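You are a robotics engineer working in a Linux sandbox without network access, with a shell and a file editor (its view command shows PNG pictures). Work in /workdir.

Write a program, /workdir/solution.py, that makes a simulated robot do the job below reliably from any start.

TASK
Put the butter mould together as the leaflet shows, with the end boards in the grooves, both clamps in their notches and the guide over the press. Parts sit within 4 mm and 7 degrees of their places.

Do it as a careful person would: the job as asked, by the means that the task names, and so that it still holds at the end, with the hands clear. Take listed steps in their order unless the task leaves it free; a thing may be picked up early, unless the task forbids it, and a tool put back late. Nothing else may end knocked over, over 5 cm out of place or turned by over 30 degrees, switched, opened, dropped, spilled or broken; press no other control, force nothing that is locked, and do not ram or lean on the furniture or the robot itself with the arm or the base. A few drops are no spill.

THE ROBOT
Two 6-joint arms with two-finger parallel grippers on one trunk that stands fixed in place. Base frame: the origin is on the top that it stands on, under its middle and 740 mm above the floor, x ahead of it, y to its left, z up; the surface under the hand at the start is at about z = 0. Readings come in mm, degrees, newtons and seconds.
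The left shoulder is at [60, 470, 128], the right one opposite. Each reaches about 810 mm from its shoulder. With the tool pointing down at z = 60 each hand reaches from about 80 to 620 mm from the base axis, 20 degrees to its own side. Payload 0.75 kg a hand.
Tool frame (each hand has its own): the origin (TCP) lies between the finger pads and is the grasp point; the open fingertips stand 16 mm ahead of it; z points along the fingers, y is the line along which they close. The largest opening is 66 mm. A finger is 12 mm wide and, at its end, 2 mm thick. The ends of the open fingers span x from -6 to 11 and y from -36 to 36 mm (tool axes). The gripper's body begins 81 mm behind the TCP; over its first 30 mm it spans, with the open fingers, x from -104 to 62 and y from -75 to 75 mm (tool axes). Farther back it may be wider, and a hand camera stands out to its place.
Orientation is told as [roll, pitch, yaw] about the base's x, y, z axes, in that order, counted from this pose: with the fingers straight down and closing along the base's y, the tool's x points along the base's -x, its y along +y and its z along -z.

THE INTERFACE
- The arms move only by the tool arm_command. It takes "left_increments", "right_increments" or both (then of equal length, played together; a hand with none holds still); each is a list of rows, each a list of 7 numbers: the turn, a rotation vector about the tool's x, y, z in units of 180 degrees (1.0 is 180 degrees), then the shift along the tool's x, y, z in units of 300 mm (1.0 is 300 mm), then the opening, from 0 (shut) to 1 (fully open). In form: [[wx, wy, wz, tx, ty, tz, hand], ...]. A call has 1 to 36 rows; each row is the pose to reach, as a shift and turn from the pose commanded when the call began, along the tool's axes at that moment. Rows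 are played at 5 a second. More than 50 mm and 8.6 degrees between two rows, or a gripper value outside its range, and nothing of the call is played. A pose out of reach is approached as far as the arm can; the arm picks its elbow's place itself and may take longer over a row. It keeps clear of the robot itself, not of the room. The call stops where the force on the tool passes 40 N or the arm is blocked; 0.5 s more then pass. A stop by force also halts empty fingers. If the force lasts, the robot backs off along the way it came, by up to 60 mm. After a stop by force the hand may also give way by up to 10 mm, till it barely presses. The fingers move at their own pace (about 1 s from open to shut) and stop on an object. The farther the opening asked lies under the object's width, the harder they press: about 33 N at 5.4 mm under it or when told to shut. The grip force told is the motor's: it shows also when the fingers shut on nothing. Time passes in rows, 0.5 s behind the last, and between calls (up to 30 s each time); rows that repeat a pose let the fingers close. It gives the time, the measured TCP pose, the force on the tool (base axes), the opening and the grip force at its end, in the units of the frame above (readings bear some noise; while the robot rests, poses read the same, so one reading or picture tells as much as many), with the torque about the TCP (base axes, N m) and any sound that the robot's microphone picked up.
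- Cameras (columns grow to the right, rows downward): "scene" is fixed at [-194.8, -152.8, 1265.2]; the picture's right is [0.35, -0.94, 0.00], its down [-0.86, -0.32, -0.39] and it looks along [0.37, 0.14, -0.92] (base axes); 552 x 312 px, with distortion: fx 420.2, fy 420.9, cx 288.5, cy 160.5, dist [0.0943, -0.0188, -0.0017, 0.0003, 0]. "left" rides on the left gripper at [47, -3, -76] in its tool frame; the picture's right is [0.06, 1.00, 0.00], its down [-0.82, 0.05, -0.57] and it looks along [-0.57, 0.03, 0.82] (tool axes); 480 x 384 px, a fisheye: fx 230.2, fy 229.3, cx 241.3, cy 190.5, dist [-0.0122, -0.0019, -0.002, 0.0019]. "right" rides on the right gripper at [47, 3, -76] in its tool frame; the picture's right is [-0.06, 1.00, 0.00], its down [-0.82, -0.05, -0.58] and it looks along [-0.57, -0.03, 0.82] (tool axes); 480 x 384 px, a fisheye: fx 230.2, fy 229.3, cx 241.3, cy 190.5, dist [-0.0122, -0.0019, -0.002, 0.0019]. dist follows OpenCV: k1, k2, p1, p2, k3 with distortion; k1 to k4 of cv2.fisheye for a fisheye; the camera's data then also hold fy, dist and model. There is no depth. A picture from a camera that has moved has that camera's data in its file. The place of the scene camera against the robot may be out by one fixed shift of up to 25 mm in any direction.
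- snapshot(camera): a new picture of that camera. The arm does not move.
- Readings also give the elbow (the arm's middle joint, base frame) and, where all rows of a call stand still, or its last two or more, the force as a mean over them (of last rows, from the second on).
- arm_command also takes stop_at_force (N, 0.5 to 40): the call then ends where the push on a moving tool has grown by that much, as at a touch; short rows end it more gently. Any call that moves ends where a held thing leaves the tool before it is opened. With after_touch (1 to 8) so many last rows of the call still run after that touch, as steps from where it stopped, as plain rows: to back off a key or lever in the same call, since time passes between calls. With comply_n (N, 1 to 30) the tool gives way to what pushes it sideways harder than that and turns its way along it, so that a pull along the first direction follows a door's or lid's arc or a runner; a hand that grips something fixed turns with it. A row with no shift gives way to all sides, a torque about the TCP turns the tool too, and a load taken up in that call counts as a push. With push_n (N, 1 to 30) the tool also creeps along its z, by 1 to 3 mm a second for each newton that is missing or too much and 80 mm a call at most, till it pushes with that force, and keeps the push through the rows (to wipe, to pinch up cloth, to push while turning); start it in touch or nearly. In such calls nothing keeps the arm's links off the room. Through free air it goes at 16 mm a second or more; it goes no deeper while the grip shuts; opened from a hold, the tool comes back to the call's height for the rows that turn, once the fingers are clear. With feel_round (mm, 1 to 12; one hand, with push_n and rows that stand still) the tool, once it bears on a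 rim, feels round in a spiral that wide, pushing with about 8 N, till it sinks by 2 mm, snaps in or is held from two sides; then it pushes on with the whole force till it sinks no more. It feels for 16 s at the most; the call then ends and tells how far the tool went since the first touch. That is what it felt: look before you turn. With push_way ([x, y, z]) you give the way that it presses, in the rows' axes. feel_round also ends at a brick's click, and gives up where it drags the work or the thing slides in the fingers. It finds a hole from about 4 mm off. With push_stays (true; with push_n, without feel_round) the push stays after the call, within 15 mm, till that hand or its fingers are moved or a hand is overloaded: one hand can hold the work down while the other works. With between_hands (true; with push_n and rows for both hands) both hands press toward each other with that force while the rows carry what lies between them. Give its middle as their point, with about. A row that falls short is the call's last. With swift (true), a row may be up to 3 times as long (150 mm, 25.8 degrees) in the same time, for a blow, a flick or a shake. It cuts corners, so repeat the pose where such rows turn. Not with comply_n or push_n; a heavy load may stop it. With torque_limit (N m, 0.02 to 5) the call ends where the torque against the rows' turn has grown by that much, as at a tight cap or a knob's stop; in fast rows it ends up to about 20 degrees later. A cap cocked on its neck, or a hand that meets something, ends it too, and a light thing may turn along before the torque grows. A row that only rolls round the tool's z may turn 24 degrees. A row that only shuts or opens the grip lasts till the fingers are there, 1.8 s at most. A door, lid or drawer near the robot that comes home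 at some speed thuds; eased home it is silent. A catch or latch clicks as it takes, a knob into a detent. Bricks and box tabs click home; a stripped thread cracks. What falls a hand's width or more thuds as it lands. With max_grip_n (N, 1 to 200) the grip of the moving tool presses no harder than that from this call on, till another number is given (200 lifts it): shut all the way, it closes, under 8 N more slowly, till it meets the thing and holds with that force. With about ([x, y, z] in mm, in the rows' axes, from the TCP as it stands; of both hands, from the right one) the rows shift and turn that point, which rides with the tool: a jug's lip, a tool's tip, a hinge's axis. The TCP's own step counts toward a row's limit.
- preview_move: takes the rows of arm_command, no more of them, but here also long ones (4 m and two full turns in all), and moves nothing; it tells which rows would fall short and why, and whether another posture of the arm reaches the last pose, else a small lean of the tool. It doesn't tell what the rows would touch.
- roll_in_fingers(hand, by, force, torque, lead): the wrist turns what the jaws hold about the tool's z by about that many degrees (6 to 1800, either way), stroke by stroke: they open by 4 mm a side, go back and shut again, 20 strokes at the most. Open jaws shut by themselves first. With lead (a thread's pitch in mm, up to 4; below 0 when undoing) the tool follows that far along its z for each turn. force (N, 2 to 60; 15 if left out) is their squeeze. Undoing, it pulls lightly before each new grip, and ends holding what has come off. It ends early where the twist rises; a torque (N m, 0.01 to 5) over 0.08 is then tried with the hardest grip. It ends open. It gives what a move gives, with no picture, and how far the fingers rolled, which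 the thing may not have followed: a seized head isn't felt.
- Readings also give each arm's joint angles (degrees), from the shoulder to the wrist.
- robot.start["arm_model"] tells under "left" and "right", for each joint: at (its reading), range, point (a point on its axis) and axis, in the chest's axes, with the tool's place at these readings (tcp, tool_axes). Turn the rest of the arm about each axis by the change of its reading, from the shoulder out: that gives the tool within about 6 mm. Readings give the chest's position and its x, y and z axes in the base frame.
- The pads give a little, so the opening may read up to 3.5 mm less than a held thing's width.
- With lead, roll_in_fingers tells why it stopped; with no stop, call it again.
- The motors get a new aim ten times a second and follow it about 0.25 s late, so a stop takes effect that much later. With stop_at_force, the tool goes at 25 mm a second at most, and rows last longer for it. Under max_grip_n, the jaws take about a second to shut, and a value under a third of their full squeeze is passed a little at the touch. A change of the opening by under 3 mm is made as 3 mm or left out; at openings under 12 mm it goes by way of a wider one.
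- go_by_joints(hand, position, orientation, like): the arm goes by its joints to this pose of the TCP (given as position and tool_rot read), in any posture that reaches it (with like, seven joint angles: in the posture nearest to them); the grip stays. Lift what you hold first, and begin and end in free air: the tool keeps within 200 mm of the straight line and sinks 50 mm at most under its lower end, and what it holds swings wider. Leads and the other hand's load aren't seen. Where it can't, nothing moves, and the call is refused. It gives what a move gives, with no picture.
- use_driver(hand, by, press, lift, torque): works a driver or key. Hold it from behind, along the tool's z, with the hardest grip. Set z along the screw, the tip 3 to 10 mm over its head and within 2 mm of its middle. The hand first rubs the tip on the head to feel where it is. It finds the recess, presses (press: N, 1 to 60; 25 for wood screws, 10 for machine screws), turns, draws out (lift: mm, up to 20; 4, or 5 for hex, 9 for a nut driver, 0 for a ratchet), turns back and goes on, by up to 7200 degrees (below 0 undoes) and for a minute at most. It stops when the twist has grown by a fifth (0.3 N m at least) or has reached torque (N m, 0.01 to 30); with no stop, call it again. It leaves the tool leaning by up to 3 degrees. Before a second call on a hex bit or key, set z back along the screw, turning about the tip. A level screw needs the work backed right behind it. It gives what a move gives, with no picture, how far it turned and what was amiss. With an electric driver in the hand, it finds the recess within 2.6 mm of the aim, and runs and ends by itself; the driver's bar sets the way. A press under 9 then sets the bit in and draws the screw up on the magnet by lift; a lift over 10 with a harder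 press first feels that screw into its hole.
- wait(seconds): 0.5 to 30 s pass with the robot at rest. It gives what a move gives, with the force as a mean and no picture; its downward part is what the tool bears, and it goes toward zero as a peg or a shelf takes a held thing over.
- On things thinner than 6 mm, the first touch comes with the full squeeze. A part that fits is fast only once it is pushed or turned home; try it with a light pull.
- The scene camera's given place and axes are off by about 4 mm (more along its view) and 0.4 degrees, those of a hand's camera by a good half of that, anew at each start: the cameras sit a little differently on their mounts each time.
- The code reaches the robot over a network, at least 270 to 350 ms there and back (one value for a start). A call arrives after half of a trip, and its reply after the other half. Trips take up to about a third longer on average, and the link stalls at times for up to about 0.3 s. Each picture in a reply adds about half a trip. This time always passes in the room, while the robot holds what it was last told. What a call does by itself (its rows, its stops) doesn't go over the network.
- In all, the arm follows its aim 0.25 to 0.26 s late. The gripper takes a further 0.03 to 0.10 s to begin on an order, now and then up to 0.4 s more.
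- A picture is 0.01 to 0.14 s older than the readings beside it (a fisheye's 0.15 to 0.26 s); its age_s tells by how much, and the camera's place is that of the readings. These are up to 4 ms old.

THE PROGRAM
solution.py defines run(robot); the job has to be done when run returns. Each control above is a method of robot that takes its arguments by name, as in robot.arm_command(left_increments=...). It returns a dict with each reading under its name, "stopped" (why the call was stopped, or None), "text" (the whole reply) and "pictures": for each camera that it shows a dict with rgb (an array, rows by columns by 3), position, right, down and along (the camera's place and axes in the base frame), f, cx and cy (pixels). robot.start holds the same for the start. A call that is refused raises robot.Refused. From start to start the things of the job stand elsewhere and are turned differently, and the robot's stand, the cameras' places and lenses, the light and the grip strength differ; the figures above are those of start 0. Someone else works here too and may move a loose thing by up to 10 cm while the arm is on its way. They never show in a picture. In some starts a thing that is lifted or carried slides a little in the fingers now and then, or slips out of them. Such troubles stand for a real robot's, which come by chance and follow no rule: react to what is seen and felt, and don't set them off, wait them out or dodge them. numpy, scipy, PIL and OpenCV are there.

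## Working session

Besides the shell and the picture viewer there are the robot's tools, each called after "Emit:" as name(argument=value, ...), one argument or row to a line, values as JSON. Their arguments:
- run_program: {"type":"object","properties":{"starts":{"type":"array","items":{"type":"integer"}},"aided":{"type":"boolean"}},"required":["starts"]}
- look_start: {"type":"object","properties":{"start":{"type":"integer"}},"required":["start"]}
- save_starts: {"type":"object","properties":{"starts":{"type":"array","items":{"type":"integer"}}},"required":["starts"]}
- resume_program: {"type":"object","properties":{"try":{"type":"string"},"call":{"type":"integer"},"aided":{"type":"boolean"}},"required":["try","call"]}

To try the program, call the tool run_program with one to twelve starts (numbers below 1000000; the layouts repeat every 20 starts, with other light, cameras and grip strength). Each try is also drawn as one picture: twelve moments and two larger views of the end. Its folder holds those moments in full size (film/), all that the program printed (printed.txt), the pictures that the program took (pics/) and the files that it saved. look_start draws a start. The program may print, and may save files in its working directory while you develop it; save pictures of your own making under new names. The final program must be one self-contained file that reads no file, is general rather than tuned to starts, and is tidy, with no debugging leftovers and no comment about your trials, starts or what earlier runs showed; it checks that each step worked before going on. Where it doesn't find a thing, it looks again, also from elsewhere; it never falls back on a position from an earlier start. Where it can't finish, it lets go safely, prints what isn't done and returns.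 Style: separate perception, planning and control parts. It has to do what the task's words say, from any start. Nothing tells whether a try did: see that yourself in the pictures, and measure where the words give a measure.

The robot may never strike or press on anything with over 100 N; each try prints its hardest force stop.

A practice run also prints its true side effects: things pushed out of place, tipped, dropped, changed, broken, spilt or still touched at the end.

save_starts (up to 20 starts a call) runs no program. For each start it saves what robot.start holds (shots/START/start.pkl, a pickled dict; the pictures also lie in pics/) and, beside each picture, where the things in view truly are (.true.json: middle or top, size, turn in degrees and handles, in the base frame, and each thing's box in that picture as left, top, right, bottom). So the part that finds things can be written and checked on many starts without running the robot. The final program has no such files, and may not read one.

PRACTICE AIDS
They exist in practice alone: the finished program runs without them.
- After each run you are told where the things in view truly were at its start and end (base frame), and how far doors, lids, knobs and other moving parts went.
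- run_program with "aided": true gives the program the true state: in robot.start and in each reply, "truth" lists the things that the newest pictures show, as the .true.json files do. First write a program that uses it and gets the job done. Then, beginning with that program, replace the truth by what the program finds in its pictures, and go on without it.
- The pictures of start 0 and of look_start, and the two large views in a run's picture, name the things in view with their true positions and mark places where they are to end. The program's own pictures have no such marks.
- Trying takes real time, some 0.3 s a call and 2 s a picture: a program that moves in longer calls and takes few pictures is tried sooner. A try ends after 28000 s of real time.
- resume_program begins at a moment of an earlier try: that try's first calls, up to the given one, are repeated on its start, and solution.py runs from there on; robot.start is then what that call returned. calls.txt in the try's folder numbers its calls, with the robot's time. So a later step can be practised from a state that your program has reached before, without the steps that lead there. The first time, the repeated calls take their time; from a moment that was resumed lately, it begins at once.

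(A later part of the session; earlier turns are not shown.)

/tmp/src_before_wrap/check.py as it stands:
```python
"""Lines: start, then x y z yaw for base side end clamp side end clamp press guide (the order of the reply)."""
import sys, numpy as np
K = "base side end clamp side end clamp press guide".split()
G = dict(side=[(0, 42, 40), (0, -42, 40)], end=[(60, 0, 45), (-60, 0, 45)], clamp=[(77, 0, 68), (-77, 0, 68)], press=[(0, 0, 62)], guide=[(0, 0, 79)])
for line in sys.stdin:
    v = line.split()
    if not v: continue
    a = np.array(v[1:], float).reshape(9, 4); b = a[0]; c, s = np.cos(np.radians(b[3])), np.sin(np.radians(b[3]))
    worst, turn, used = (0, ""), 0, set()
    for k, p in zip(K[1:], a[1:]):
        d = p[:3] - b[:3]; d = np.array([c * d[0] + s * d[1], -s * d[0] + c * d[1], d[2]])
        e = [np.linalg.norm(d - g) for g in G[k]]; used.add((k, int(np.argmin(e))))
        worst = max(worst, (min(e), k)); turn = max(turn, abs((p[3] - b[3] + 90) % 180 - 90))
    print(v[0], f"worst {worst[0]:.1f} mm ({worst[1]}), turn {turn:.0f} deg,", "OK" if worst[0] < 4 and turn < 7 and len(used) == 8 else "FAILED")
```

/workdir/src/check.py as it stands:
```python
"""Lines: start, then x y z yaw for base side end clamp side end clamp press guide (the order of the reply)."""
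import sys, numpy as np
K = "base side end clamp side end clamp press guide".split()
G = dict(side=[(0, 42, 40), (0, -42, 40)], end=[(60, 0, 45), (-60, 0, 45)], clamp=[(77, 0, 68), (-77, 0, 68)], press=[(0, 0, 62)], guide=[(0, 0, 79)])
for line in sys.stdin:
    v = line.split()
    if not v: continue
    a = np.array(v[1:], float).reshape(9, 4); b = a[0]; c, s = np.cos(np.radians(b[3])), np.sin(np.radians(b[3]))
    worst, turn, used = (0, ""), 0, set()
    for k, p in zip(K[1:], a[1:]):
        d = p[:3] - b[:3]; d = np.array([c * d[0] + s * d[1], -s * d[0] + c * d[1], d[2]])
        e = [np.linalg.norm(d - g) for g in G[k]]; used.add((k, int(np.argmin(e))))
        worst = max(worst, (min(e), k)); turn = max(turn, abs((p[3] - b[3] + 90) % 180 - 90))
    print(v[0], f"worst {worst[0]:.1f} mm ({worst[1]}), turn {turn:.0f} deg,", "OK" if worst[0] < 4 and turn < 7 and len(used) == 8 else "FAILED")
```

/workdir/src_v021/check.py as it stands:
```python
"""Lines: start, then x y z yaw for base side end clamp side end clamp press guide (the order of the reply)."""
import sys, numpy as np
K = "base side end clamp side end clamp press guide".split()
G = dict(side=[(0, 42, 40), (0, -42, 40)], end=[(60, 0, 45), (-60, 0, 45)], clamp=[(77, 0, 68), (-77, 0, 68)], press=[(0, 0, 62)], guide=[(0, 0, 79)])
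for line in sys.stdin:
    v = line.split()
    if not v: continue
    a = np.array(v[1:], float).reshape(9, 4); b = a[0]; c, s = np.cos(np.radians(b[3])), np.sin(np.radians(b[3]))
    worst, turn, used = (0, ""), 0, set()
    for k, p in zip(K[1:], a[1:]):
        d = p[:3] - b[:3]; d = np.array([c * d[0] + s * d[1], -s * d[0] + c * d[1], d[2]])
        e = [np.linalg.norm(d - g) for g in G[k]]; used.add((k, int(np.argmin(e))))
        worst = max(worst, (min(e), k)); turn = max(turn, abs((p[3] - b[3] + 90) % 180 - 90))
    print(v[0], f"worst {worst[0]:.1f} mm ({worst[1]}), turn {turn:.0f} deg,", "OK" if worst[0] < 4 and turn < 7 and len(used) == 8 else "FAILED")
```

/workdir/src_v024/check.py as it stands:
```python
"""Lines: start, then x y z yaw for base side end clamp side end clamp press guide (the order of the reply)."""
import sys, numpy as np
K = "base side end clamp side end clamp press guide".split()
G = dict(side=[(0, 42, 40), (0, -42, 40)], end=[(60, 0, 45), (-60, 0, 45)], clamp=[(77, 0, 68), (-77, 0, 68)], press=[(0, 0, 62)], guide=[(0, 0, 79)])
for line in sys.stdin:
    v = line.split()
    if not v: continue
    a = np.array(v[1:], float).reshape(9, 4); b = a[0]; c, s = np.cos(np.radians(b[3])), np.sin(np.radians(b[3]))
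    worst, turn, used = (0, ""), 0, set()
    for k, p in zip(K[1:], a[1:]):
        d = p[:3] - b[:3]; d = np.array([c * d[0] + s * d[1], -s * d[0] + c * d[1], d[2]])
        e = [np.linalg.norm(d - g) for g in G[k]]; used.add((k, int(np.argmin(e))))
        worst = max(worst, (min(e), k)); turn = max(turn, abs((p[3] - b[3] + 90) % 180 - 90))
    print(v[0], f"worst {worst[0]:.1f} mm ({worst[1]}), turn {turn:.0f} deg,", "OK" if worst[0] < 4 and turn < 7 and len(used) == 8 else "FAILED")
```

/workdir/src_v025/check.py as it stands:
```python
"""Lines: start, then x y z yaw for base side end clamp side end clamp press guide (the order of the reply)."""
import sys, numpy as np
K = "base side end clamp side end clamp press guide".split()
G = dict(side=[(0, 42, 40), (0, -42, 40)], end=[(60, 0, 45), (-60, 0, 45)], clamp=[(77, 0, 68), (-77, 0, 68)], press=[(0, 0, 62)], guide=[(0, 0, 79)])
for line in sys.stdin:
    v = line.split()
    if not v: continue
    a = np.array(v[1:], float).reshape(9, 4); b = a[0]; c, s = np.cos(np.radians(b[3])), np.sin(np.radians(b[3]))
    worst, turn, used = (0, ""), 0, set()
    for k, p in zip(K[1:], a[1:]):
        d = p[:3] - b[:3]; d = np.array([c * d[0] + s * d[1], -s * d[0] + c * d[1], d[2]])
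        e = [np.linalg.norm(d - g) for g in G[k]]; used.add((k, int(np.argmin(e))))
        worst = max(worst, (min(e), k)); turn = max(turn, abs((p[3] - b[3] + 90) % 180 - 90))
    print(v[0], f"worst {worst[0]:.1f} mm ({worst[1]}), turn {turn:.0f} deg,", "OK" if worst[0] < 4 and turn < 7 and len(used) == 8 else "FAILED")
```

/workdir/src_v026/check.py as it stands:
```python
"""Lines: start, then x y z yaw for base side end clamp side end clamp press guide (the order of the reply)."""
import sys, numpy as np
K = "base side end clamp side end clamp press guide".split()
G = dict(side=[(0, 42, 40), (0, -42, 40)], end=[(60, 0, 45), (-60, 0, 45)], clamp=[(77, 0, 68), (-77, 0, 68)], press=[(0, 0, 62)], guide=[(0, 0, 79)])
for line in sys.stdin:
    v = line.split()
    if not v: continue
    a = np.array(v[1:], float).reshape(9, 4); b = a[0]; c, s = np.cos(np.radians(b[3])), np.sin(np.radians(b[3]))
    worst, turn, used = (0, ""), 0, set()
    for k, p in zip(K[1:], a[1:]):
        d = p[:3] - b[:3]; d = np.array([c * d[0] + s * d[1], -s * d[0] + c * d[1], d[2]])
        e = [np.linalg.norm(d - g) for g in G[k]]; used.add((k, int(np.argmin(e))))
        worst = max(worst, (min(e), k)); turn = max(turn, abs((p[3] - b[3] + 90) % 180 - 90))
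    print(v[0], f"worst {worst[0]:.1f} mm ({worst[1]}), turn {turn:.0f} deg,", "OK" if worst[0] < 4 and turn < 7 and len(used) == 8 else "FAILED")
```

Emit:
run_program(
  starts=[153,154,155,157,159,160,161,163,165,169,171,182],
  aided=false,
)

```text
start 153: the program ran to its end; ended at 801 s after 343 calls; force stops 0; side effects: none; picture: runs/026_start153/film.png
truly, at the start (base frame, mm): butter mould base middle [170.0, 52.0, 23.0], turned -92.0 degrees; long mould side middle [185.0, 216.0, 48.0], turned 178.0 degrees; mould end board middle [130.0, -117.0, 44.0], turned -92.0 degrees; mould clamp middle [214.0, -320.0, 19.0], turned 66.0 degrees; long mould side middle [187.0, 291.0, 48.0], turned -2.0 degrees; mould end board middle [128.0, -182.0, 44.0], turned -92.0 degrees; mould clamp middle [333.0, -218.0, 25.0], turned -36.0 degrees; butter press middle [350.0, 232.0, 61.0], turned -88.0 degrees; press guide middle [366.0, 40.0, 25.0], turned 1.0 degrees; butter mould leaflet middle [523.0, -33.0, 133.0], turned -88.0 degrees; butter mould board middle [235.0, 50.0, 12.0], turned -92.0 degrees
truly, at the end (base frame, mm): butter mould base middle [199.0, 23.0, 23.0], turned -61.0 degrees; long mould side middle [236.0, 43.0, 63.0], turned 119.0 degrees; mould end board middle [228.0, -31.0, 68.0], turned 119.0 degrees; mould clamp middle [163.0, 90.0, 91.0], turned -61.0 degrees; long mould side middle [162.0, 3.0, 63.0], turned -61.0 degrees; mould end board middle [170.0, 75.0, 68.0], turned 119.0 degrees; mould clamp middle [237.0, -45.0, 91.0], turned -61.0 degrees; butter press middle [201.0, 22.0, 85.0], turned -61.0 degrees; press guide middle [200.0, 23.0, 102.0], turned -61.0 degrees
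Setback: the left arm was stopped: stopped in row 7 (left hand): the held thing left the tool; the commanded pose is now the measured one
The mould is put together.

start 154: the program ran to its end; ended at 774 s after 341 calls; force stops 0; side effects: none; picture: runs/026_start154/film.png
truly, at the start (base frame, mm): butter mould base middle [196.0, 13.0, 21.0], turned 90.0 degrees; long mould side middle [286.0, 144.0, 48.0], turned -180.0 degrees; mould end board middle [242.0, -191.0, 44.0], turned -90.0 degrees; mould clamp middle [368.0, -282.0, 25.0], turned 121.0 degrees; long mould side middle [286.0, 219.0, 48.0], turned 0.0 degrees; mould end board middle [242.0, -256.0, 44.0], turned -90.0 degrees; mould clamp middle [467.0, -305.0, 25.0], turned -170.0 degrees; butter press middle [451.0, 164.0, 61.0], turned -86.0 degrees; press guide middle [394.0, -1.0, 25.0], turned -173.0 degrees; butter mould board middle [341.0, -21.0, 12.0], turned -90.0 degrees; butter mould leaflet middle [621.0, -100.0, 133.0], turned -91.0 degrees
truly, at the end (base frame, mm): butter mould base middle [244.0, -12.0, 23.0], turned 90.0 degrees; long mould side middle [201.0, -12.0, 63.0], turned -90.0 degrees; mould end board middle [243.0, -73.0, 68.0], turned -90.0 degrees; mould clamp middle [244.0, -89.0, 91.0], turned 90.0 degrees; long mould side middle [286.0, -12.0, 63.0], turned 90.0 degrees; mould end board middle [242.0, 48.0, 68.0], turned 90.0 degrees; mould clamp middle [243.0, 64.0, 91.0], turned -90.0 degrees; butter press middle [244.0, -13.0, 85.0], turned -91.0 degrees; press guide middle [243.0, -13.0, 102.0], turned 90.0 degrees
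The mould is put together.

start 155: the program ran to its end; ended at 765 s after 335 calls; force stops 0; side effects: none; picture: runs/026_start155/film.png
truly, at the start (base frame, mm): butter mould base middle [227.0, 9.0, 22.0], turned 7.0 degrees; long mould side middle [290.0, 160.0, 48.0], turned 180.0 degrees; mould end board middle [245.0, -175.0, 44.0], turned -90.0 degrees; mould clamp middle [309.0, -315.0, 19.0], turned 78.0 degrees; long mould side middle [290.0, 235.0, 48.0], turned 0.0 degrees; mould end board middle [245.0, -240.0, 44.0], turned -90.0 degrees; mould clamp middle [159.0, -178.0, 19.0], turned 162.0 degrees; butter press middle [437.0, 276.0, 60.0], turned 88.0 degrees; press guide middle [452.0, -39.0, 25.0], turned 16.0 degrees; butter mould board middle [345.0, -5.0, 12.0], turned -90.0 degrees; butter mould leaflet middle [639.0, 28.0, 133.0], turned -86.0 degrees
truly, at the end (base frame, mm): butter mould base middle [275.0, 6.0, 23.0], turned 7.0 degrees; long mould side middle [270.0, 48.0, 63.0], turned -173.0 degrees; mould end board middle [215.0, -1.0, 68.0], turned 7.0 degrees; mould clamp middle [352.0, 17.0, 91.0], turned 8.0 degrees; long mould side middle [281.0, -36.0, 63.0], turned 8.0 degrees; mould end board middle [335.0, 15.0, 68.0], turned -173.0 degrees; mould clamp middle [199.0, -4.0, 91.0], turned -173.0 degrees; butter press middle [275.0, 7.0, 85.0], turned 7.0 degrees; press guide middle [276.0, 7.0, 102.0], turned 8.0 degrees
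Setback: the left arm was stopped: stopped in row 5 (left hand): the held thing left the tool; the commanded pose is now the measured one
Setback: the left arm was stopped: stopped in row 6 (left hand): the held thing left the tool; the commanded pose is now the measured one
The mould is put together.

start 157: the program ran to its end; ended at 727 s after 315 calls; force stops 0; side effects: none; picture: runs/026_start157/film.png
truly, at the start (base frame, mm): butter mould base middle [278.0, -41.0, 23.0], turned -91.0 degrees; long mould side middle [292.0, 123.0, 48.0], turned 179.0 degrees; mould end board middle [239.0, -211.0, 44.0], turned -91.0 degrees; mould clamp middle [363.0, -244.0, 30.0], turned 2.0 degrees; long mould side middle [294.0, 198.0, 48.0], turned -1.0 degrees; mould end board middle [237.0, -276.0, 44.0], turned -91.0 degrees; mould clamp middle [203.0, -248.0, 25.0], turned -94.0 degrees; butter press middle [298.0, 292.0, 50.0], turned -124.0 degrees; press guide middle [438.0, -92.0, 25.0], turned 31.0 degrees; butter mould board middle [343.0, -43.0, 12.0], turned -91.0 degrees; butter mould leaflet middle [653.0, 26.0, 133.0], turned -83.0 degrees
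truly, at the end (base frame, mm): butter mould base middle [278.0, -41.0, 23.0], turned -92.0 degrees; long mould side middle [236.0, -39.0, 63.0], turned -92.0 degrees; mould end board middle [276.0, -101.0, 68.0], turned -92.0 degrees; mould clamp middle [280.0, 36.0, 91.0], turned -92.0 degrees; long mould side middle [320.0, -42.0, 63.0], turned 88.0 degrees; mould end board middle [279.0, 20.0, 68.0], turned 88.0 degrees; mould clamp middle [276.0, -118.0, 91.0], turned -92.0 degrees; butter press middle [278.0, -41.0, 85.0], turned 88.0 degrees; press guide middle [278.0, -41.0, 102.0], turned -92.0 degrees
The mould is put together.

start 159: the program ran to its end; ended at 793 s after 340 calls; force stops 0; side effects: none; picture: runs/026_start159/film.png
truly, at the start (base frame, mm): butter mould base middle [199.0, -1.0, 22.0], turned -51.0 degrees; long mould side middle [290.0, 160.0, 48.0], turned 180.0 degrees; mould end board middle [245.0, -175.0, 44.0], turned -90.0 degrees; mould clamp middle [492.0, -219.0, 30.0], turned 170.0 degrees; long mould side middle [290.0, 235.0, 48.0], turned 0.0 degrees; mould end board middle [245.0, -240.0, 44.0], turned -90.0 degrees; mould clamp middle [151.0, -237.0, 19.0], turned -22.0 degrees; butter press middle [455.0, 180.0, 61.0], turned -86.0 degrees; press guide middle [429.0, -105.0, 25.0], turned -104.0 degrees; butter mould board middle [345.0, -5.0, 12.0], turned -90.0 degrees; butter mould leaflet middle [658.0, 36.0, 133.0], turned -87.0 degrees
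truly, at the end (base frame, mm): butter mould base middle [257.0, -15.0, 23.0], turned -80.0 degrees; long mould side middle [299.0, -9.0, 63.0], turned 100.0 degrees; mould end board middle [267.0, -76.0, 68.0], turned -80.0 degrees; mould clamp middle [271.0, -92.0, 91.0], turned 100.0 degrees; long mould side middle [216.0, -23.0, 63.0], turned -80.0 degrees; mould end board middle [247.0, 44.0, 68.0], turned 100.0 degrees; mould clamp middle [244.0, 59.0, 91.0], turned 100.0 degrees; butter press middle [257.0, -16.0, 85.0], turned -80.0 degrees; press guide middle [258.0, -15.0, 102.0], turned -80.0 degrees
The mould is put together.

start 160: the program ran to its end; ended at 703 s after 308 calls; force stops 0; side effects: none; picture: runs/026_start160/film.png
truly, at the start (base frame, mm): butter mould base middle [219.0, -3.0, 22.0], turned -10.0 degrees; long mould side middle [264.0, 174.0, 48.0], turned -180.0 degrees; mould end board middle [221.0, -162.0, 44.0], turned -90.0 degrees; mould clamp middle [263.0, -311.0, 19.0], turned -115.0 degrees; long mould side middle [263.0, 249.0, 48.0], turned 0.0 degrees; mould end board middle [221.0, -227.0, 44.0], turned -90.0 degrees; mould clamp middle [362.0, -294.0, 25.0], turned 21.0 degrees; butter press middle [400.0, 242.0, 61.0], turned -89.0 degrees; press guide middle [433.0, 92.0, 25.0], turned 180.0 degrees; butter mould board middle [320.0, 9.0, 12.0], turned -90.0 degrees; butter mould leaflet middle [650.0, -80.0, 133.0], turned -94.0 degrees
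truly, at the end (base frame, mm): butter mould base middle [245.0, -3.0, 22.0], turned 0.0 degrees; long mould side middle [244.0, 39.0, 62.0], turned 180.0 degrees; mould end board middle [183.0, -3.0, 66.0], turned 0.0 degrees; mould clamp middle [167.0, -2.0, 89.0], turned 0.0 degrees; long mould side middle [243.0, -45.0, 62.0], turned 0.0 degrees; mould end board middle [304.0, -4.0, 67.0], turned 0.0 degrees; mould clamp middle [320.0, -4.0, 91.0], turned 0.0 degrees; butter press middle [243.0, -3.0, 84.0], turned 0.0 degrees; press guide middle [242.0, -3.0, 101.0], turned 179.0 degrees
The mould is put together.

start 161: the program ran to its end; ended at 794 s after 341 calls; force stops 0; side effects: none; picture: runs/026_start161/film.png
truly, at the start (base frame, mm): butter mould base middle [249.0, 5.0, 23.0], turned -86.0 degrees; long mould side middle [249.0, 170.0, 48.0], turned -176.0 degrees; mould end board middle [225.0, -167.0, 44.0], turned -86.0 degrees; mould clamp middle [330.0, -293.0, 19.0], turned -86.0 degrees; long mould side middle [244.0, 245.0, 48.0], turned 4.0 degrees; mould end board middle [229.0, -232.0, 44.0], turned -86.0 degrees; mould clamp middle [423.0, -231.0, 25.0], turned 12.0 degrees; butter press middle [285.0, 337.0, 55.0], turned 76.0 degrees; press guide middle [410.0, -43.0, 25.0], turned -105.0 degrees; butter mould board middle [314.0, 9.0, 12.0], turned -86.0 degrees; butter mould leaflet middle [631.0, -93.0, 133.0], turned -91.0 degrees
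truly, at the end (base frame, mm): butter mould base middle [248.0, -8.0, 23.0], turned -86.0 degrees; long mould side middle [206.0, -11.0, 63.0], turned -86.0 degrees; mould end board middle [251.0, -68.0, 68.0], turned -87.0 degrees; mould clamp middle [243.0, 69.0, 91.0], turned 93.0 degrees; long mould side middle [290.0, -6.0, 63.0], turned 94.0 degrees; mould end board middle [244.0, 52.0, 68.0], turned 94.0 degrees; mould clamp middle [253.0, -85.0, 91.0], turned -86.0 degrees; butter press middle [248.0, -8.0, 85.0], turned -88.0 degrees; press guide middle [248.0, -9.0, 102.0], turned -86.0 degrees
The mould is put together.

start 163: the program ran to its end; ended at 810 s after 360 calls; force stops 0; side effects: none; picture: runs/026_start163/film.png
truly, at the start (base frame, mm): butter mould base middle [217.0, 11.0, 22.0], turned 90.0 degrees; long mould side middle [295.0, 159.0, 48.0], turned 178.0 degrees; mould end board middle [241.0, -175.0, 44.0], turned -92.0 degrees; mould clamp middle [405.0, -196.0, 30.0], turned 117.0 degrees; long mould side middle [297.0, 234.0, 48.0], turned -2.0 degrees; mould end board middle [240.0, -240.0, 44.0], turned -92.0 degrees; mould clamp middle [403.0, -307.0, 19.0], turned -91.0 degrees; butter press middle [463.0, 200.0, 61.0], turned 93.0 degrees; press guide middle [440.0, 22.0, 25.0], turned 43.0 degrees; butter mould board middle [346.0, -7.0, 12.0], turned -92.0 degrees; butter mould leaflet middle [654.0, 20.0, 133.0], turned -96.0 degrees
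truly, at the end (base frame, mm): butter mould base middle [244.0, -14.0, 23.0], turned 92.0 degrees; long mould side middle [286.0, -12.0, 63.0], turned 92.0 degrees; mould end board middle [245.0, -75.0, 68.0], turned -87.0 degrees; mould clamp middle [240.0, 63.0, 91.0], turned 93.0 degrees; long mould side middle [201.0, -16.0, 63.0], turned -88.0 degrees; mould end board middle [240.0, 46.0, 68.0], turned 93.0 degrees; mould clamp middle [246.0, -91.0, 91.0], turned -87.0 degrees; butter press middle [244.0, -13.0, 85.0], turned 93.0 degrees; press guide middle [244.0, -12.0, 102.0], turned 92.0 degrees
The mould is put together.

start 165: the program ran to its end; ended at 778 s after 352 calls; force stops 0; side effects: none; picture: runs/026_start165/film.png
truly, at the start (base frame, mm): butter mould base middle [198.0, -66.0, 22.0], turned 164.0 degrees; long mould side middle [262.0, 135.0, 48.0], turned -178.0 degrees; mould end board middle [230.0, -201.0, 44.0], turned -88.0 degrees; mould clamp middle [317.0, -327.0, 25.0], turned 175.0 degrees; long mould side middle [260.0, 210.0, 48.0], turned 2.0 degrees; mould end board middle [232.0, -266.0, 44.0], turned -88.0 degrees; mould clamp middle [397.0, -247.0, 30.0], turned 141.0 degrees; butter press middle [427.0, 161.0, 61.0], turned -84.0 degrees; press guide middle [417.0, 24.0, 25.0], turned -162.0 degrees; butter mould board middle [323.0, -28.0, 12.0], turned -88.0 degrees; butter mould leaflet middle [665.0, -30.0, 133.0], turned -103.0 degrees
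truly, at the end (base frame, mm): butter mould base middle [248.0, -27.0, 22.0], turned 180.0 degrees; long mould side middle [248.0, 15.0, 62.0], turned 179.0 degrees; mould end board middle [188.0, -26.0, 66.0], turned 0.0 degrees; mould clamp middle [324.0, -28.0, 91.0], turned -180.0 degrees; long mould side middle [247.0, -69.0, 62.0], turned -1.0 degrees; mould end board middle [308.0, -28.0, 67.0], turned 180.0 degrees; mould clamp middle [170.0, -25.0, 89.0], turned 180.0 degrees; butter press middle [247.0, -27.0, 84.0], turned -1.0 degrees; press guide middle [248.0, -27.0, 101.0], turned -180.0 degrees
The mould is put together.

start 169: the program ran to its end; ended at 762 s after 320 calls; force stops 0; side effects: none; picture: runs/026_start169/film.png
truly, at the start (base frame, mm): butter mould base middle [201.0, -13.0, 21.0], turned -157.0 degrees; long mould side middle [294.0, 162.0, 48.0], turned 178.0 degrees; mould end board middle [239.0, -171.0, 44.0], turned -92.0 degrees; mould clamp middle [433.0, -121.0, 30.0], turned 62.0 degrees; long mould side middle [296.0, 237.0, 48.0], turned -2.0 degrees; mould end board middle [237.0, -236.0, 44.0], turned -92.0 degrees; mould clamp middle [248.0, -316.0, 25.0], turned -155.0 degrees; butter press middle [265.0, 322.0, 56.0], turned -104.0 degrees; press guide middle [435.0, 59.0, 25.0], turned -139.0 degrees; butter mould board middle [344.0, -4.0, 12.0], turned -92.0 degrees; butter mould leaflet middle [663.0, 55.0, 133.0], turned -91.0 degrees
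truly, at the end (base frame, mm): butter mould base middle [276.0, -14.0, 23.0], turned -166.0 degrees; long mould side middle [266.0, 26.0, 63.0], turned -166.0 degrees; mould end board middle [218.0, -29.0, 68.0], turned 14.0 degrees; mould clamp middle [351.0, 3.0, 91.0], turned -166.0 degrees; long mould side middle [286.0, -55.0, 63.0], turned 14.0 degrees; mould end board middle [335.0, -1.0, 68.0], turned -166.0 degrees; mould clamp middle [200.0, -32.0, 91.0], turned 14.0 degrees; butter press middle [276.0, -15.0, 85.0], turned 14.0 degrees; press guide middle [276.0, -14.0, 102.0], turned -166.0 degrees
The mould is put together.

start 171: the program ran to its end; ended at 819 s after 335 calls; force stops 0; side effects: none; picture: runs/026_start171/film.png
truly, at the start (base frame, mm): butter mould base middle [195.0, -73.0, 21.0], turned -10.0 degrees; long mould side middle [294.0, 157.0, 48.0], turned 179.0 degrees; mould end board middle [242.0, -177.0, 44.0], turned -91.0 degrees; mould clamp middle [229.0, 57.0, 25.0], turned -108.0 degrees; long mould side middle [296.0, 232.0, 48.0], turned -1.0 degrees; mould end board middle [241.0, -242.0, 44.0], turned -91.0 degrees; mould clamp middle [462.0, -150.0, 30.0], turned -179.0 degrees; butter press middle [440.0, 177.0, 61.0], turned -81.0 degrees; press guide middle [396.0, -2.0, 25.0], turned -30.0 degrees; butter mould board middle [346.0, -9.0, 12.0], turned -91.0 degrees; butter mould leaflet middle [660.0, -20.0, 133.0], turned -101.0 degrees
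truly, at the end (base frame, mm): butter mould base middle [279.0, -53.0, 23.0], turned -20.0 degrees; long mould side middle [293.0, -14.0, 63.0], turned 160.0 degrees; mould end board middle [221.0, -33.0, 68.0], turned -20.0 degrees; mould clamp middle [206.0, -26.0, 91.0], turned 160.0 degrees; long mould side middle [264.0, -93.0, 63.0], turned -20.0 degrees; mould end board middle [335.0, -75.0, 68.0], turned -20.0 degrees; mould clamp middle [350.0, -80.0, 91.0], turned 160.0 degrees; butter press middle [278.0, -52.0, 85.0], turned -20.0 degrees; press guide middle [278.0, -53.0, 102.0], turned -20.0 degrees
The mould is put together.

start 182: the program ran to its end; ended at 1934 s after 522 calls; force stops 0; side effects: none; picture: runs/026_start182/film.png
truly, at the start (base frame, mm): butter mould base middle [218.0, 3.0, 23.0], turned 35.0 degrees; long mould side middle [268.0, 161.0, 48.0], turned 174.0 degrees; mould end board middle [189.0, -167.0, 44.0], turned -96.0 degrees; mould clamp middle [289.0, -314.0, 19.0], turned 112.0 degrees; long mould side middle [275.0, 236.0, 48.0], turned -6.0 degrees; mould end board middle [183.0, -232.0, 44.0], turned -96.0 degrees; mould clamp middle [387.0, -306.0, 25.0], turned -13.0 degrees; butter press middle [416.0, 147.0, 61.0], turned 91.0 degrees; press guide middle [409.0, -15.0, 25.0], turned 167.0 degrees; butter mould board middle [306.0, -8.0, 12.0], turned -96.0 degrees; butter mould leaflet middle [648.0, -110.0, 133.0], turned -85.0 degrees
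truly, at the end (base frame, mm): butter mould base middle [238.0, 3.0, 23.0], turned 35.0 degrees; long mould side middle [210.0, 44.0, 63.0], turned -145.0 degrees; mould end board middle [189.0, -31.0, 68.0], turned 35.0 degrees; mould clamp middle [289.0, -314.0, 19.0], turned 112.0 degrees; long mould side middle [289.0, -70.0, 33.0], turned 35.0 degrees; mould end board middle [313.0, -239.0, 44.0], turned 84.0 degrees; mould clamp middle [387.0, -306.0, 25.0], turned -13.0 degrees; butter press middle [416.0, 148.0, 61.0], turned 91.0 degrees; press guide middle [409.0, -14.0, 25.0], turned 167.0 degrees
Setback: the base can't be found
Setback: the base can't be found
Setback: the base can't be found
Setback: the base can't be found
Not done: end +x, clamp -x, clamp +x, press, guide
```

```bash
cd /workdir && python3 src/check.py <<'E'
153 199 23 23 -61  236 43 63 119  228 -31 68 119  163 90 91 -61  162 3 63 -61  170 75 68 119  237 -45 91 -61  201 22 85 -61  200 23 102 -61
154 244 -12 23 90  201 -12 63 -90  243 -73 68 -90  244 -89 91 90  286 -12 63 90  242 48 68 90  243 64 91 -90  244 -13 85 -91  243 -13 102 90
155 275 6 23 7  270 48 63 -173  215 -1 68 7  352 17 91 8  281 -36 63 8  335 15 68 -173  199 -4 91 -173  275 7 85 7  276 7 102 8
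157 278 -41 23 -92  236 -39 63 -92  276 -101 68 -92  280 36 91 -92  320 -42 63 88  279 20 68 88  276 -118 91 -92  278 -41 85 88  278 -41 102 -92
159 257 -15 23 -80  299 -9 63 100  267 -76 68 -80  271 -92 91 100  216 -23 63 -80  247 44 68 100  244 59 91 100  257 -16 85 -80  258 -15 102 -80
160 245 -3 22 0  244 39 62 180  183 -3 66 0  167 -2 89 0  243 -45 62 0  304 -4 67 0  320 -4 91 0  243 -3 84 0  242 -3 101 179
161 248 -8 23 -86  206 -11 63 -86  251 -68 68 -87  243 69 91 93  290 -6 63 94  244 52 68 94  253 -85 91 -86  248 -8 85 -88  248 -9 102 -86
163 244 -14 23 92  286 -12 63 92  245 -75 68 -87  240 63 91 93  201 -16 63 -88  240 46 68 93  246 -91 91 -87  244 -13 85 93  244 -12 102 92
165 248 -27 22 180  248 15 62 179  188 -26 66 0  324 -28 91 -180  247 -69 62 -1  308 -28 67 180  170 -25 89 180  247 -27 84 -1  248 -27 101 -180
169 276 -14 23 -166  266 26 63 -166  218 -29 68 14  351 3 91 -166  286 -55 63 14  335 -1 68 -166  200 -32 91 14  276 -15 85 14  276 -14 102 -166
171 279 -53 23 -20  293 -14 63 160  221 -33 68 -20  206 -26 91 160  264 -93 63 -20  335 -75 68 -20  350 -80 91 160  278 -52 85 -20  278 -53 102 -20
E
ls runs/026_start182/pics | grep png | sed 's/.png//' | tr '\n' ' ' | cut -c1-1500; echo; for s in 153 155; do ls runs/026_start$s/pics | grep png | sed 's/.png//' | tr '\n' ' ' | cut -c1-1400; echo; done
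```

```text
153 worst 2.2 mm (press), turn 0 deg, OK
154 worst 2.0 mm (end), turn 1 deg, OK
155 worst 1.7 mm (end), turn 1 deg, OK
157 worst 1.5 mm (end), turn 0 deg, OK
159 worst 2.0 mm (end), turn 0 deg, OK
160 worst 3.0 mm (guide), turn 1 deg, OK
161 worst 1.2 mm (end), turn 2 deg, OK
163 worst 2.0 mm (guide), turn 1 deg, OK
165 worst 2.4 mm (clamp), turn 1 deg, OK
169 worst 1.7 mm (end), turn 0 deg, OK
171 worst 1.7 mm (end), turn 0 deg, OK
000_left 000_right 000_scene 004_scene 005_scene 008_right 013_left 016_left 020_left 036_left 038_left 042_left 047_left 051_left 053_left 058_left 065_left 071_left 074_left 076_left 080_left 086_left 090_left 092_left 094_left 104_left 109_left 113_right 116_right 121_right 124_right 126_right 129_right 134_right 136_right 138_right 141_right 147_right 153_right 157_right 160_right 162_right 164_right 169_right 174_right 179_right 181_right 183_right 185_right 192_right 194_right 201_right 203_right 205_right 208_right 213_right 215_right 217_right 223_right 225_right 227_right 229_right 234_right 235_right 238_right 244_right 246_right 250_right 252_right 254_right 257_right 263_right 266_left 269_scene 271_left 273_left 276_left 279_right 281_scene 283_left 288_right 291_right 295_right 298_right 299_right 303_scene 305_left 309_right 310_right 315_left 317_scene 319_left 321_left 324_left 326_left 328_left 330_left 332_left 334_left 337_left 341_right 343_right 349_right 351_scene 353_left 355_scene 357_left 360_right 362_right 365_left 368_left 371_right 374_left 376_left 378_left 381_left 384_right 386_scene 388_left 391_right 393_right 396_left 399_left 402_right 405_left 407_scene 409_left 411_scene 413_left 416_right 418_right 421_left 424_left 427_right 430_left 432_left 434_left 436_left 440_right 442_scene 444_left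 447_right 449_right 452_left 454_left 458_right 461_left 463_scene 465_left 467_scene 469_left 472_right 474_right 477_left 479_left 482_right 486_le

000_left 000_right 000_scene 004_scene 005_scene 008_right 013_left 016_left 020_left 038_left 041_left 044_left 049_left 052_left 054_left 060_left 066_left 072_left 075_left 078_left 086_left 090_left 091_left 097_left 104_left 109_left 114_right 118_right 122_right 126_right 128_right 130_right 136_right 138_right 140_right 142_right 149_right 153_left 155_left 160_right 163_right 168_right 171_right 174_right 177_right 179_right 181_right 183_right 191_right 193_right 197_right 204_right 207_right 209_right 217_right 220_right 225_right 234_right 239_right 242_left 247_right 250_right 254_right 258_right 260_right 262_right 267_right 269_right 272_right 279_right 284_right 288_left 291_left 301_scene 303_left 305_left 307_left 309_left 313_left 317_left 319_left 321_left 324_left 329_left 332_left 334_left 336_left 338_left 344_left 346_left 349_left 354_left 356_left 358_left 361_left 365_left 367_left 369_left 375_left 382_left 384_left 386_left 

000_left 000_right 000_scene 004_scene 005_scene 008_right 013_left 016_left 020_left 036_scene 039_right 044_left 046_left 050_left 055_left 058_left 060_left 070_left 076_left 079_left 082_left 089_left 093_left 095_left 106_left 111_left 115_right 118_right 123_right 126_right 128_right 132_right 134_right 137_right 139_right 141_right 148_right 150_right 153_right 159_right 163_right 165_right 168_right 170_right 172_right 175_right 181_right 184_right 187_right 192_right 195_right 197_right 200_right 206_right 209_right 211_right 218_right 224_right 226_right 229_right 235_right 238_right 240_right 242_right 247_right 250_right 252_right 257_right 266_right 271_right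 275_left 277_left 280_left 284_left 292_scene 294_left 296_left 298_left 302_left 306_left 308_left 310_left 317_left 319_left 321_left 323_left 325_left 331_left 333_left 337_right 340_right 345_right 347_right 349_right 352_right 357_right 359_right 363_right 365_right 369_right 377_right 380_left 
```

View /workdir/runs/026_start182/film.png

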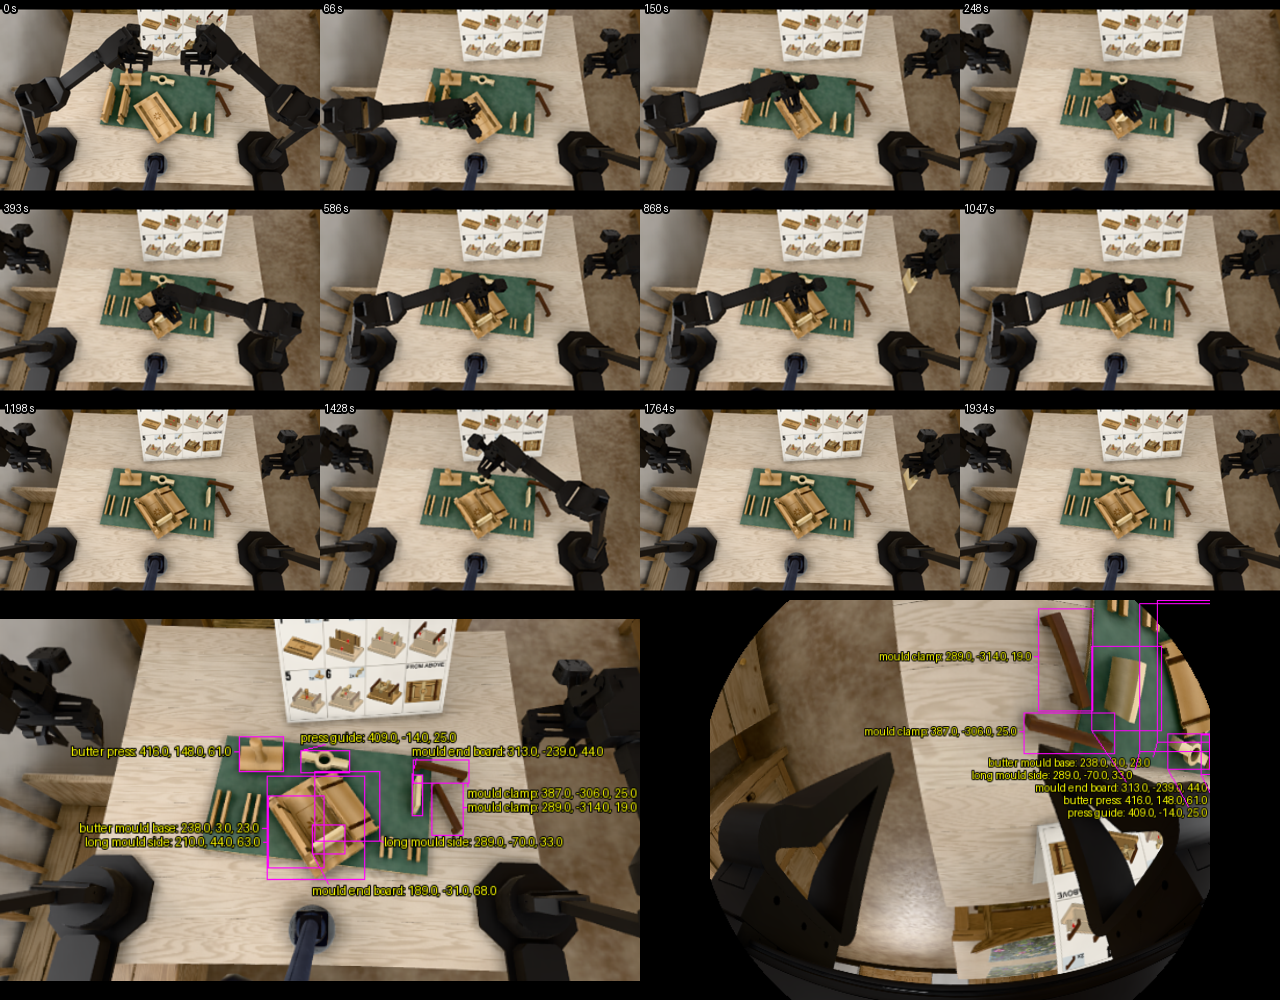

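```bash
cd /workdir; md5sum solution.py; ls runs/026_start182; cat runs/026_start182/printed.txt; ls runs/026_start182/pics | grep png | tr '\n' ' '; wc -l src/p*.py
```

```text
046385193db32ea314cabb83f2ac0752  solution.py
calls.txt
film
film.png
pics
printed.txt
solution.py
Setback: the base can't be found
Setback: the base can't be found
Setback: the base can't be found
Setback: the base can't be found
Not done: end +x, clamp -x, clamp +x, press, guide
000_left.png 000_right.png 000_scene.png 004_scene.png 005_scene.png 008_right.png 013_left.png 016_left.png 020_left.png 036_left.png 038_left.png 042_left.png 047_left.png 051_left.png 053_left.png 058_left.png 065_left.png 071_left.png 074_left.png 076_left.png 080_left.png 086_left.png 090_left.png 092_left.png 094_left.png 104_left.png 109_left.png 113_right.png 116_right.png 121_right.png 124_right.png 126_right.png 129_right.png 134_right.png 136_right.png 138_right.png 141_right.png 147_right.png 153_right.png 157_right.png 160_right.png 162_right.png 164_right.png 169_right.png 174_right.png 179_right.png 181_right.png 183_right.png 185_right.png 192_right.png 194_right.png 201_right.png 203_right.png 205_right.png 208_right.png 213_right.png 215_right.png 217_right.png 223_right.png 225_right.png 227_right.png 229_right.png 234_right.png 235_right.png 238_right.png 244_right.png 246_right.png 250_right.png 252_right.png 254_right.png 257_right.png 263_right.png 266_left.png 269_scene.png 271_left.png 273_left.png 276_left.png 279_right.png 281_scene.png 283_left.png 288_right.png 291_right.png 295_right.png 298_right.png 299_right.png 303_scene.png 305_left.png 309_right.png 310_right.png 315_left.png 317_scene.png 319_left.png 321_left.png 324_left.png 326_left.png 328_left.png 330_left.png 332_left.png 334_left.png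 337_left.png 341_right.png 343_right.png 349_right.png 351_scene.png 353_left.png 355_scene.png 357_left.png 360_right.png 362_right.png 365_left.png 368_left.png 371_right.png 374_left.png 376_left.png 378_left.png 381_left.png 384_right.png 386_scene.png 388_left.png 391_right.png 393_right.png 396_left.png 399_left.png 402_right.png 405_left.png 407_scene.png 409_left.png 411_scene.png 413_left.png 416_right.png 418_right.png 421_left.png 424_left.png 427_right.png 430_left.png 432_left.png 434_left.png 436_left.png 440_right.png 442_scene.png 444_left.png 447_right.png 449_right.png 452_left.png 454_left.png 458_right.png 461_left.png 463_scene.png 465_left.png 467_scene.png 469_left.png 472_right.png 474_right.png 477_left.png 479_left.png 482_right.png 486_left.png 488_left.png 490_left.png 492_left.png 495_right.png 497_scene.png 499_left.png 502_right.png 504_right.png 507_left.png 509_left.png 512_right.png 515_left.png 518_left.png 521_right.png 524_right.png 528_right.png 531_right.png 532_right.png 535_scene.png 537_left.png 541_right.png 542_right.png 545_scene.png 547_left.png 549_left.png 551_left.png 553_left.png 555_left.png 557_left.png 559_left.png 561_left.png 563_left.png 568_right.png 570_right.png 576_right.png     18 src/p0_head.py
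   230 src/p1_geom.py
   181 src/p2_parts.py
   347 src/p3_fit.py
   169 src/p4_belief.py
   568 src/p5_eyes.py
   120 src/p6_arm.py
   444 src/p7_plan.py
   440 src/p8_hands.py
   223 src/p9_job.py
    14 src/plot.py
  2754 total
```

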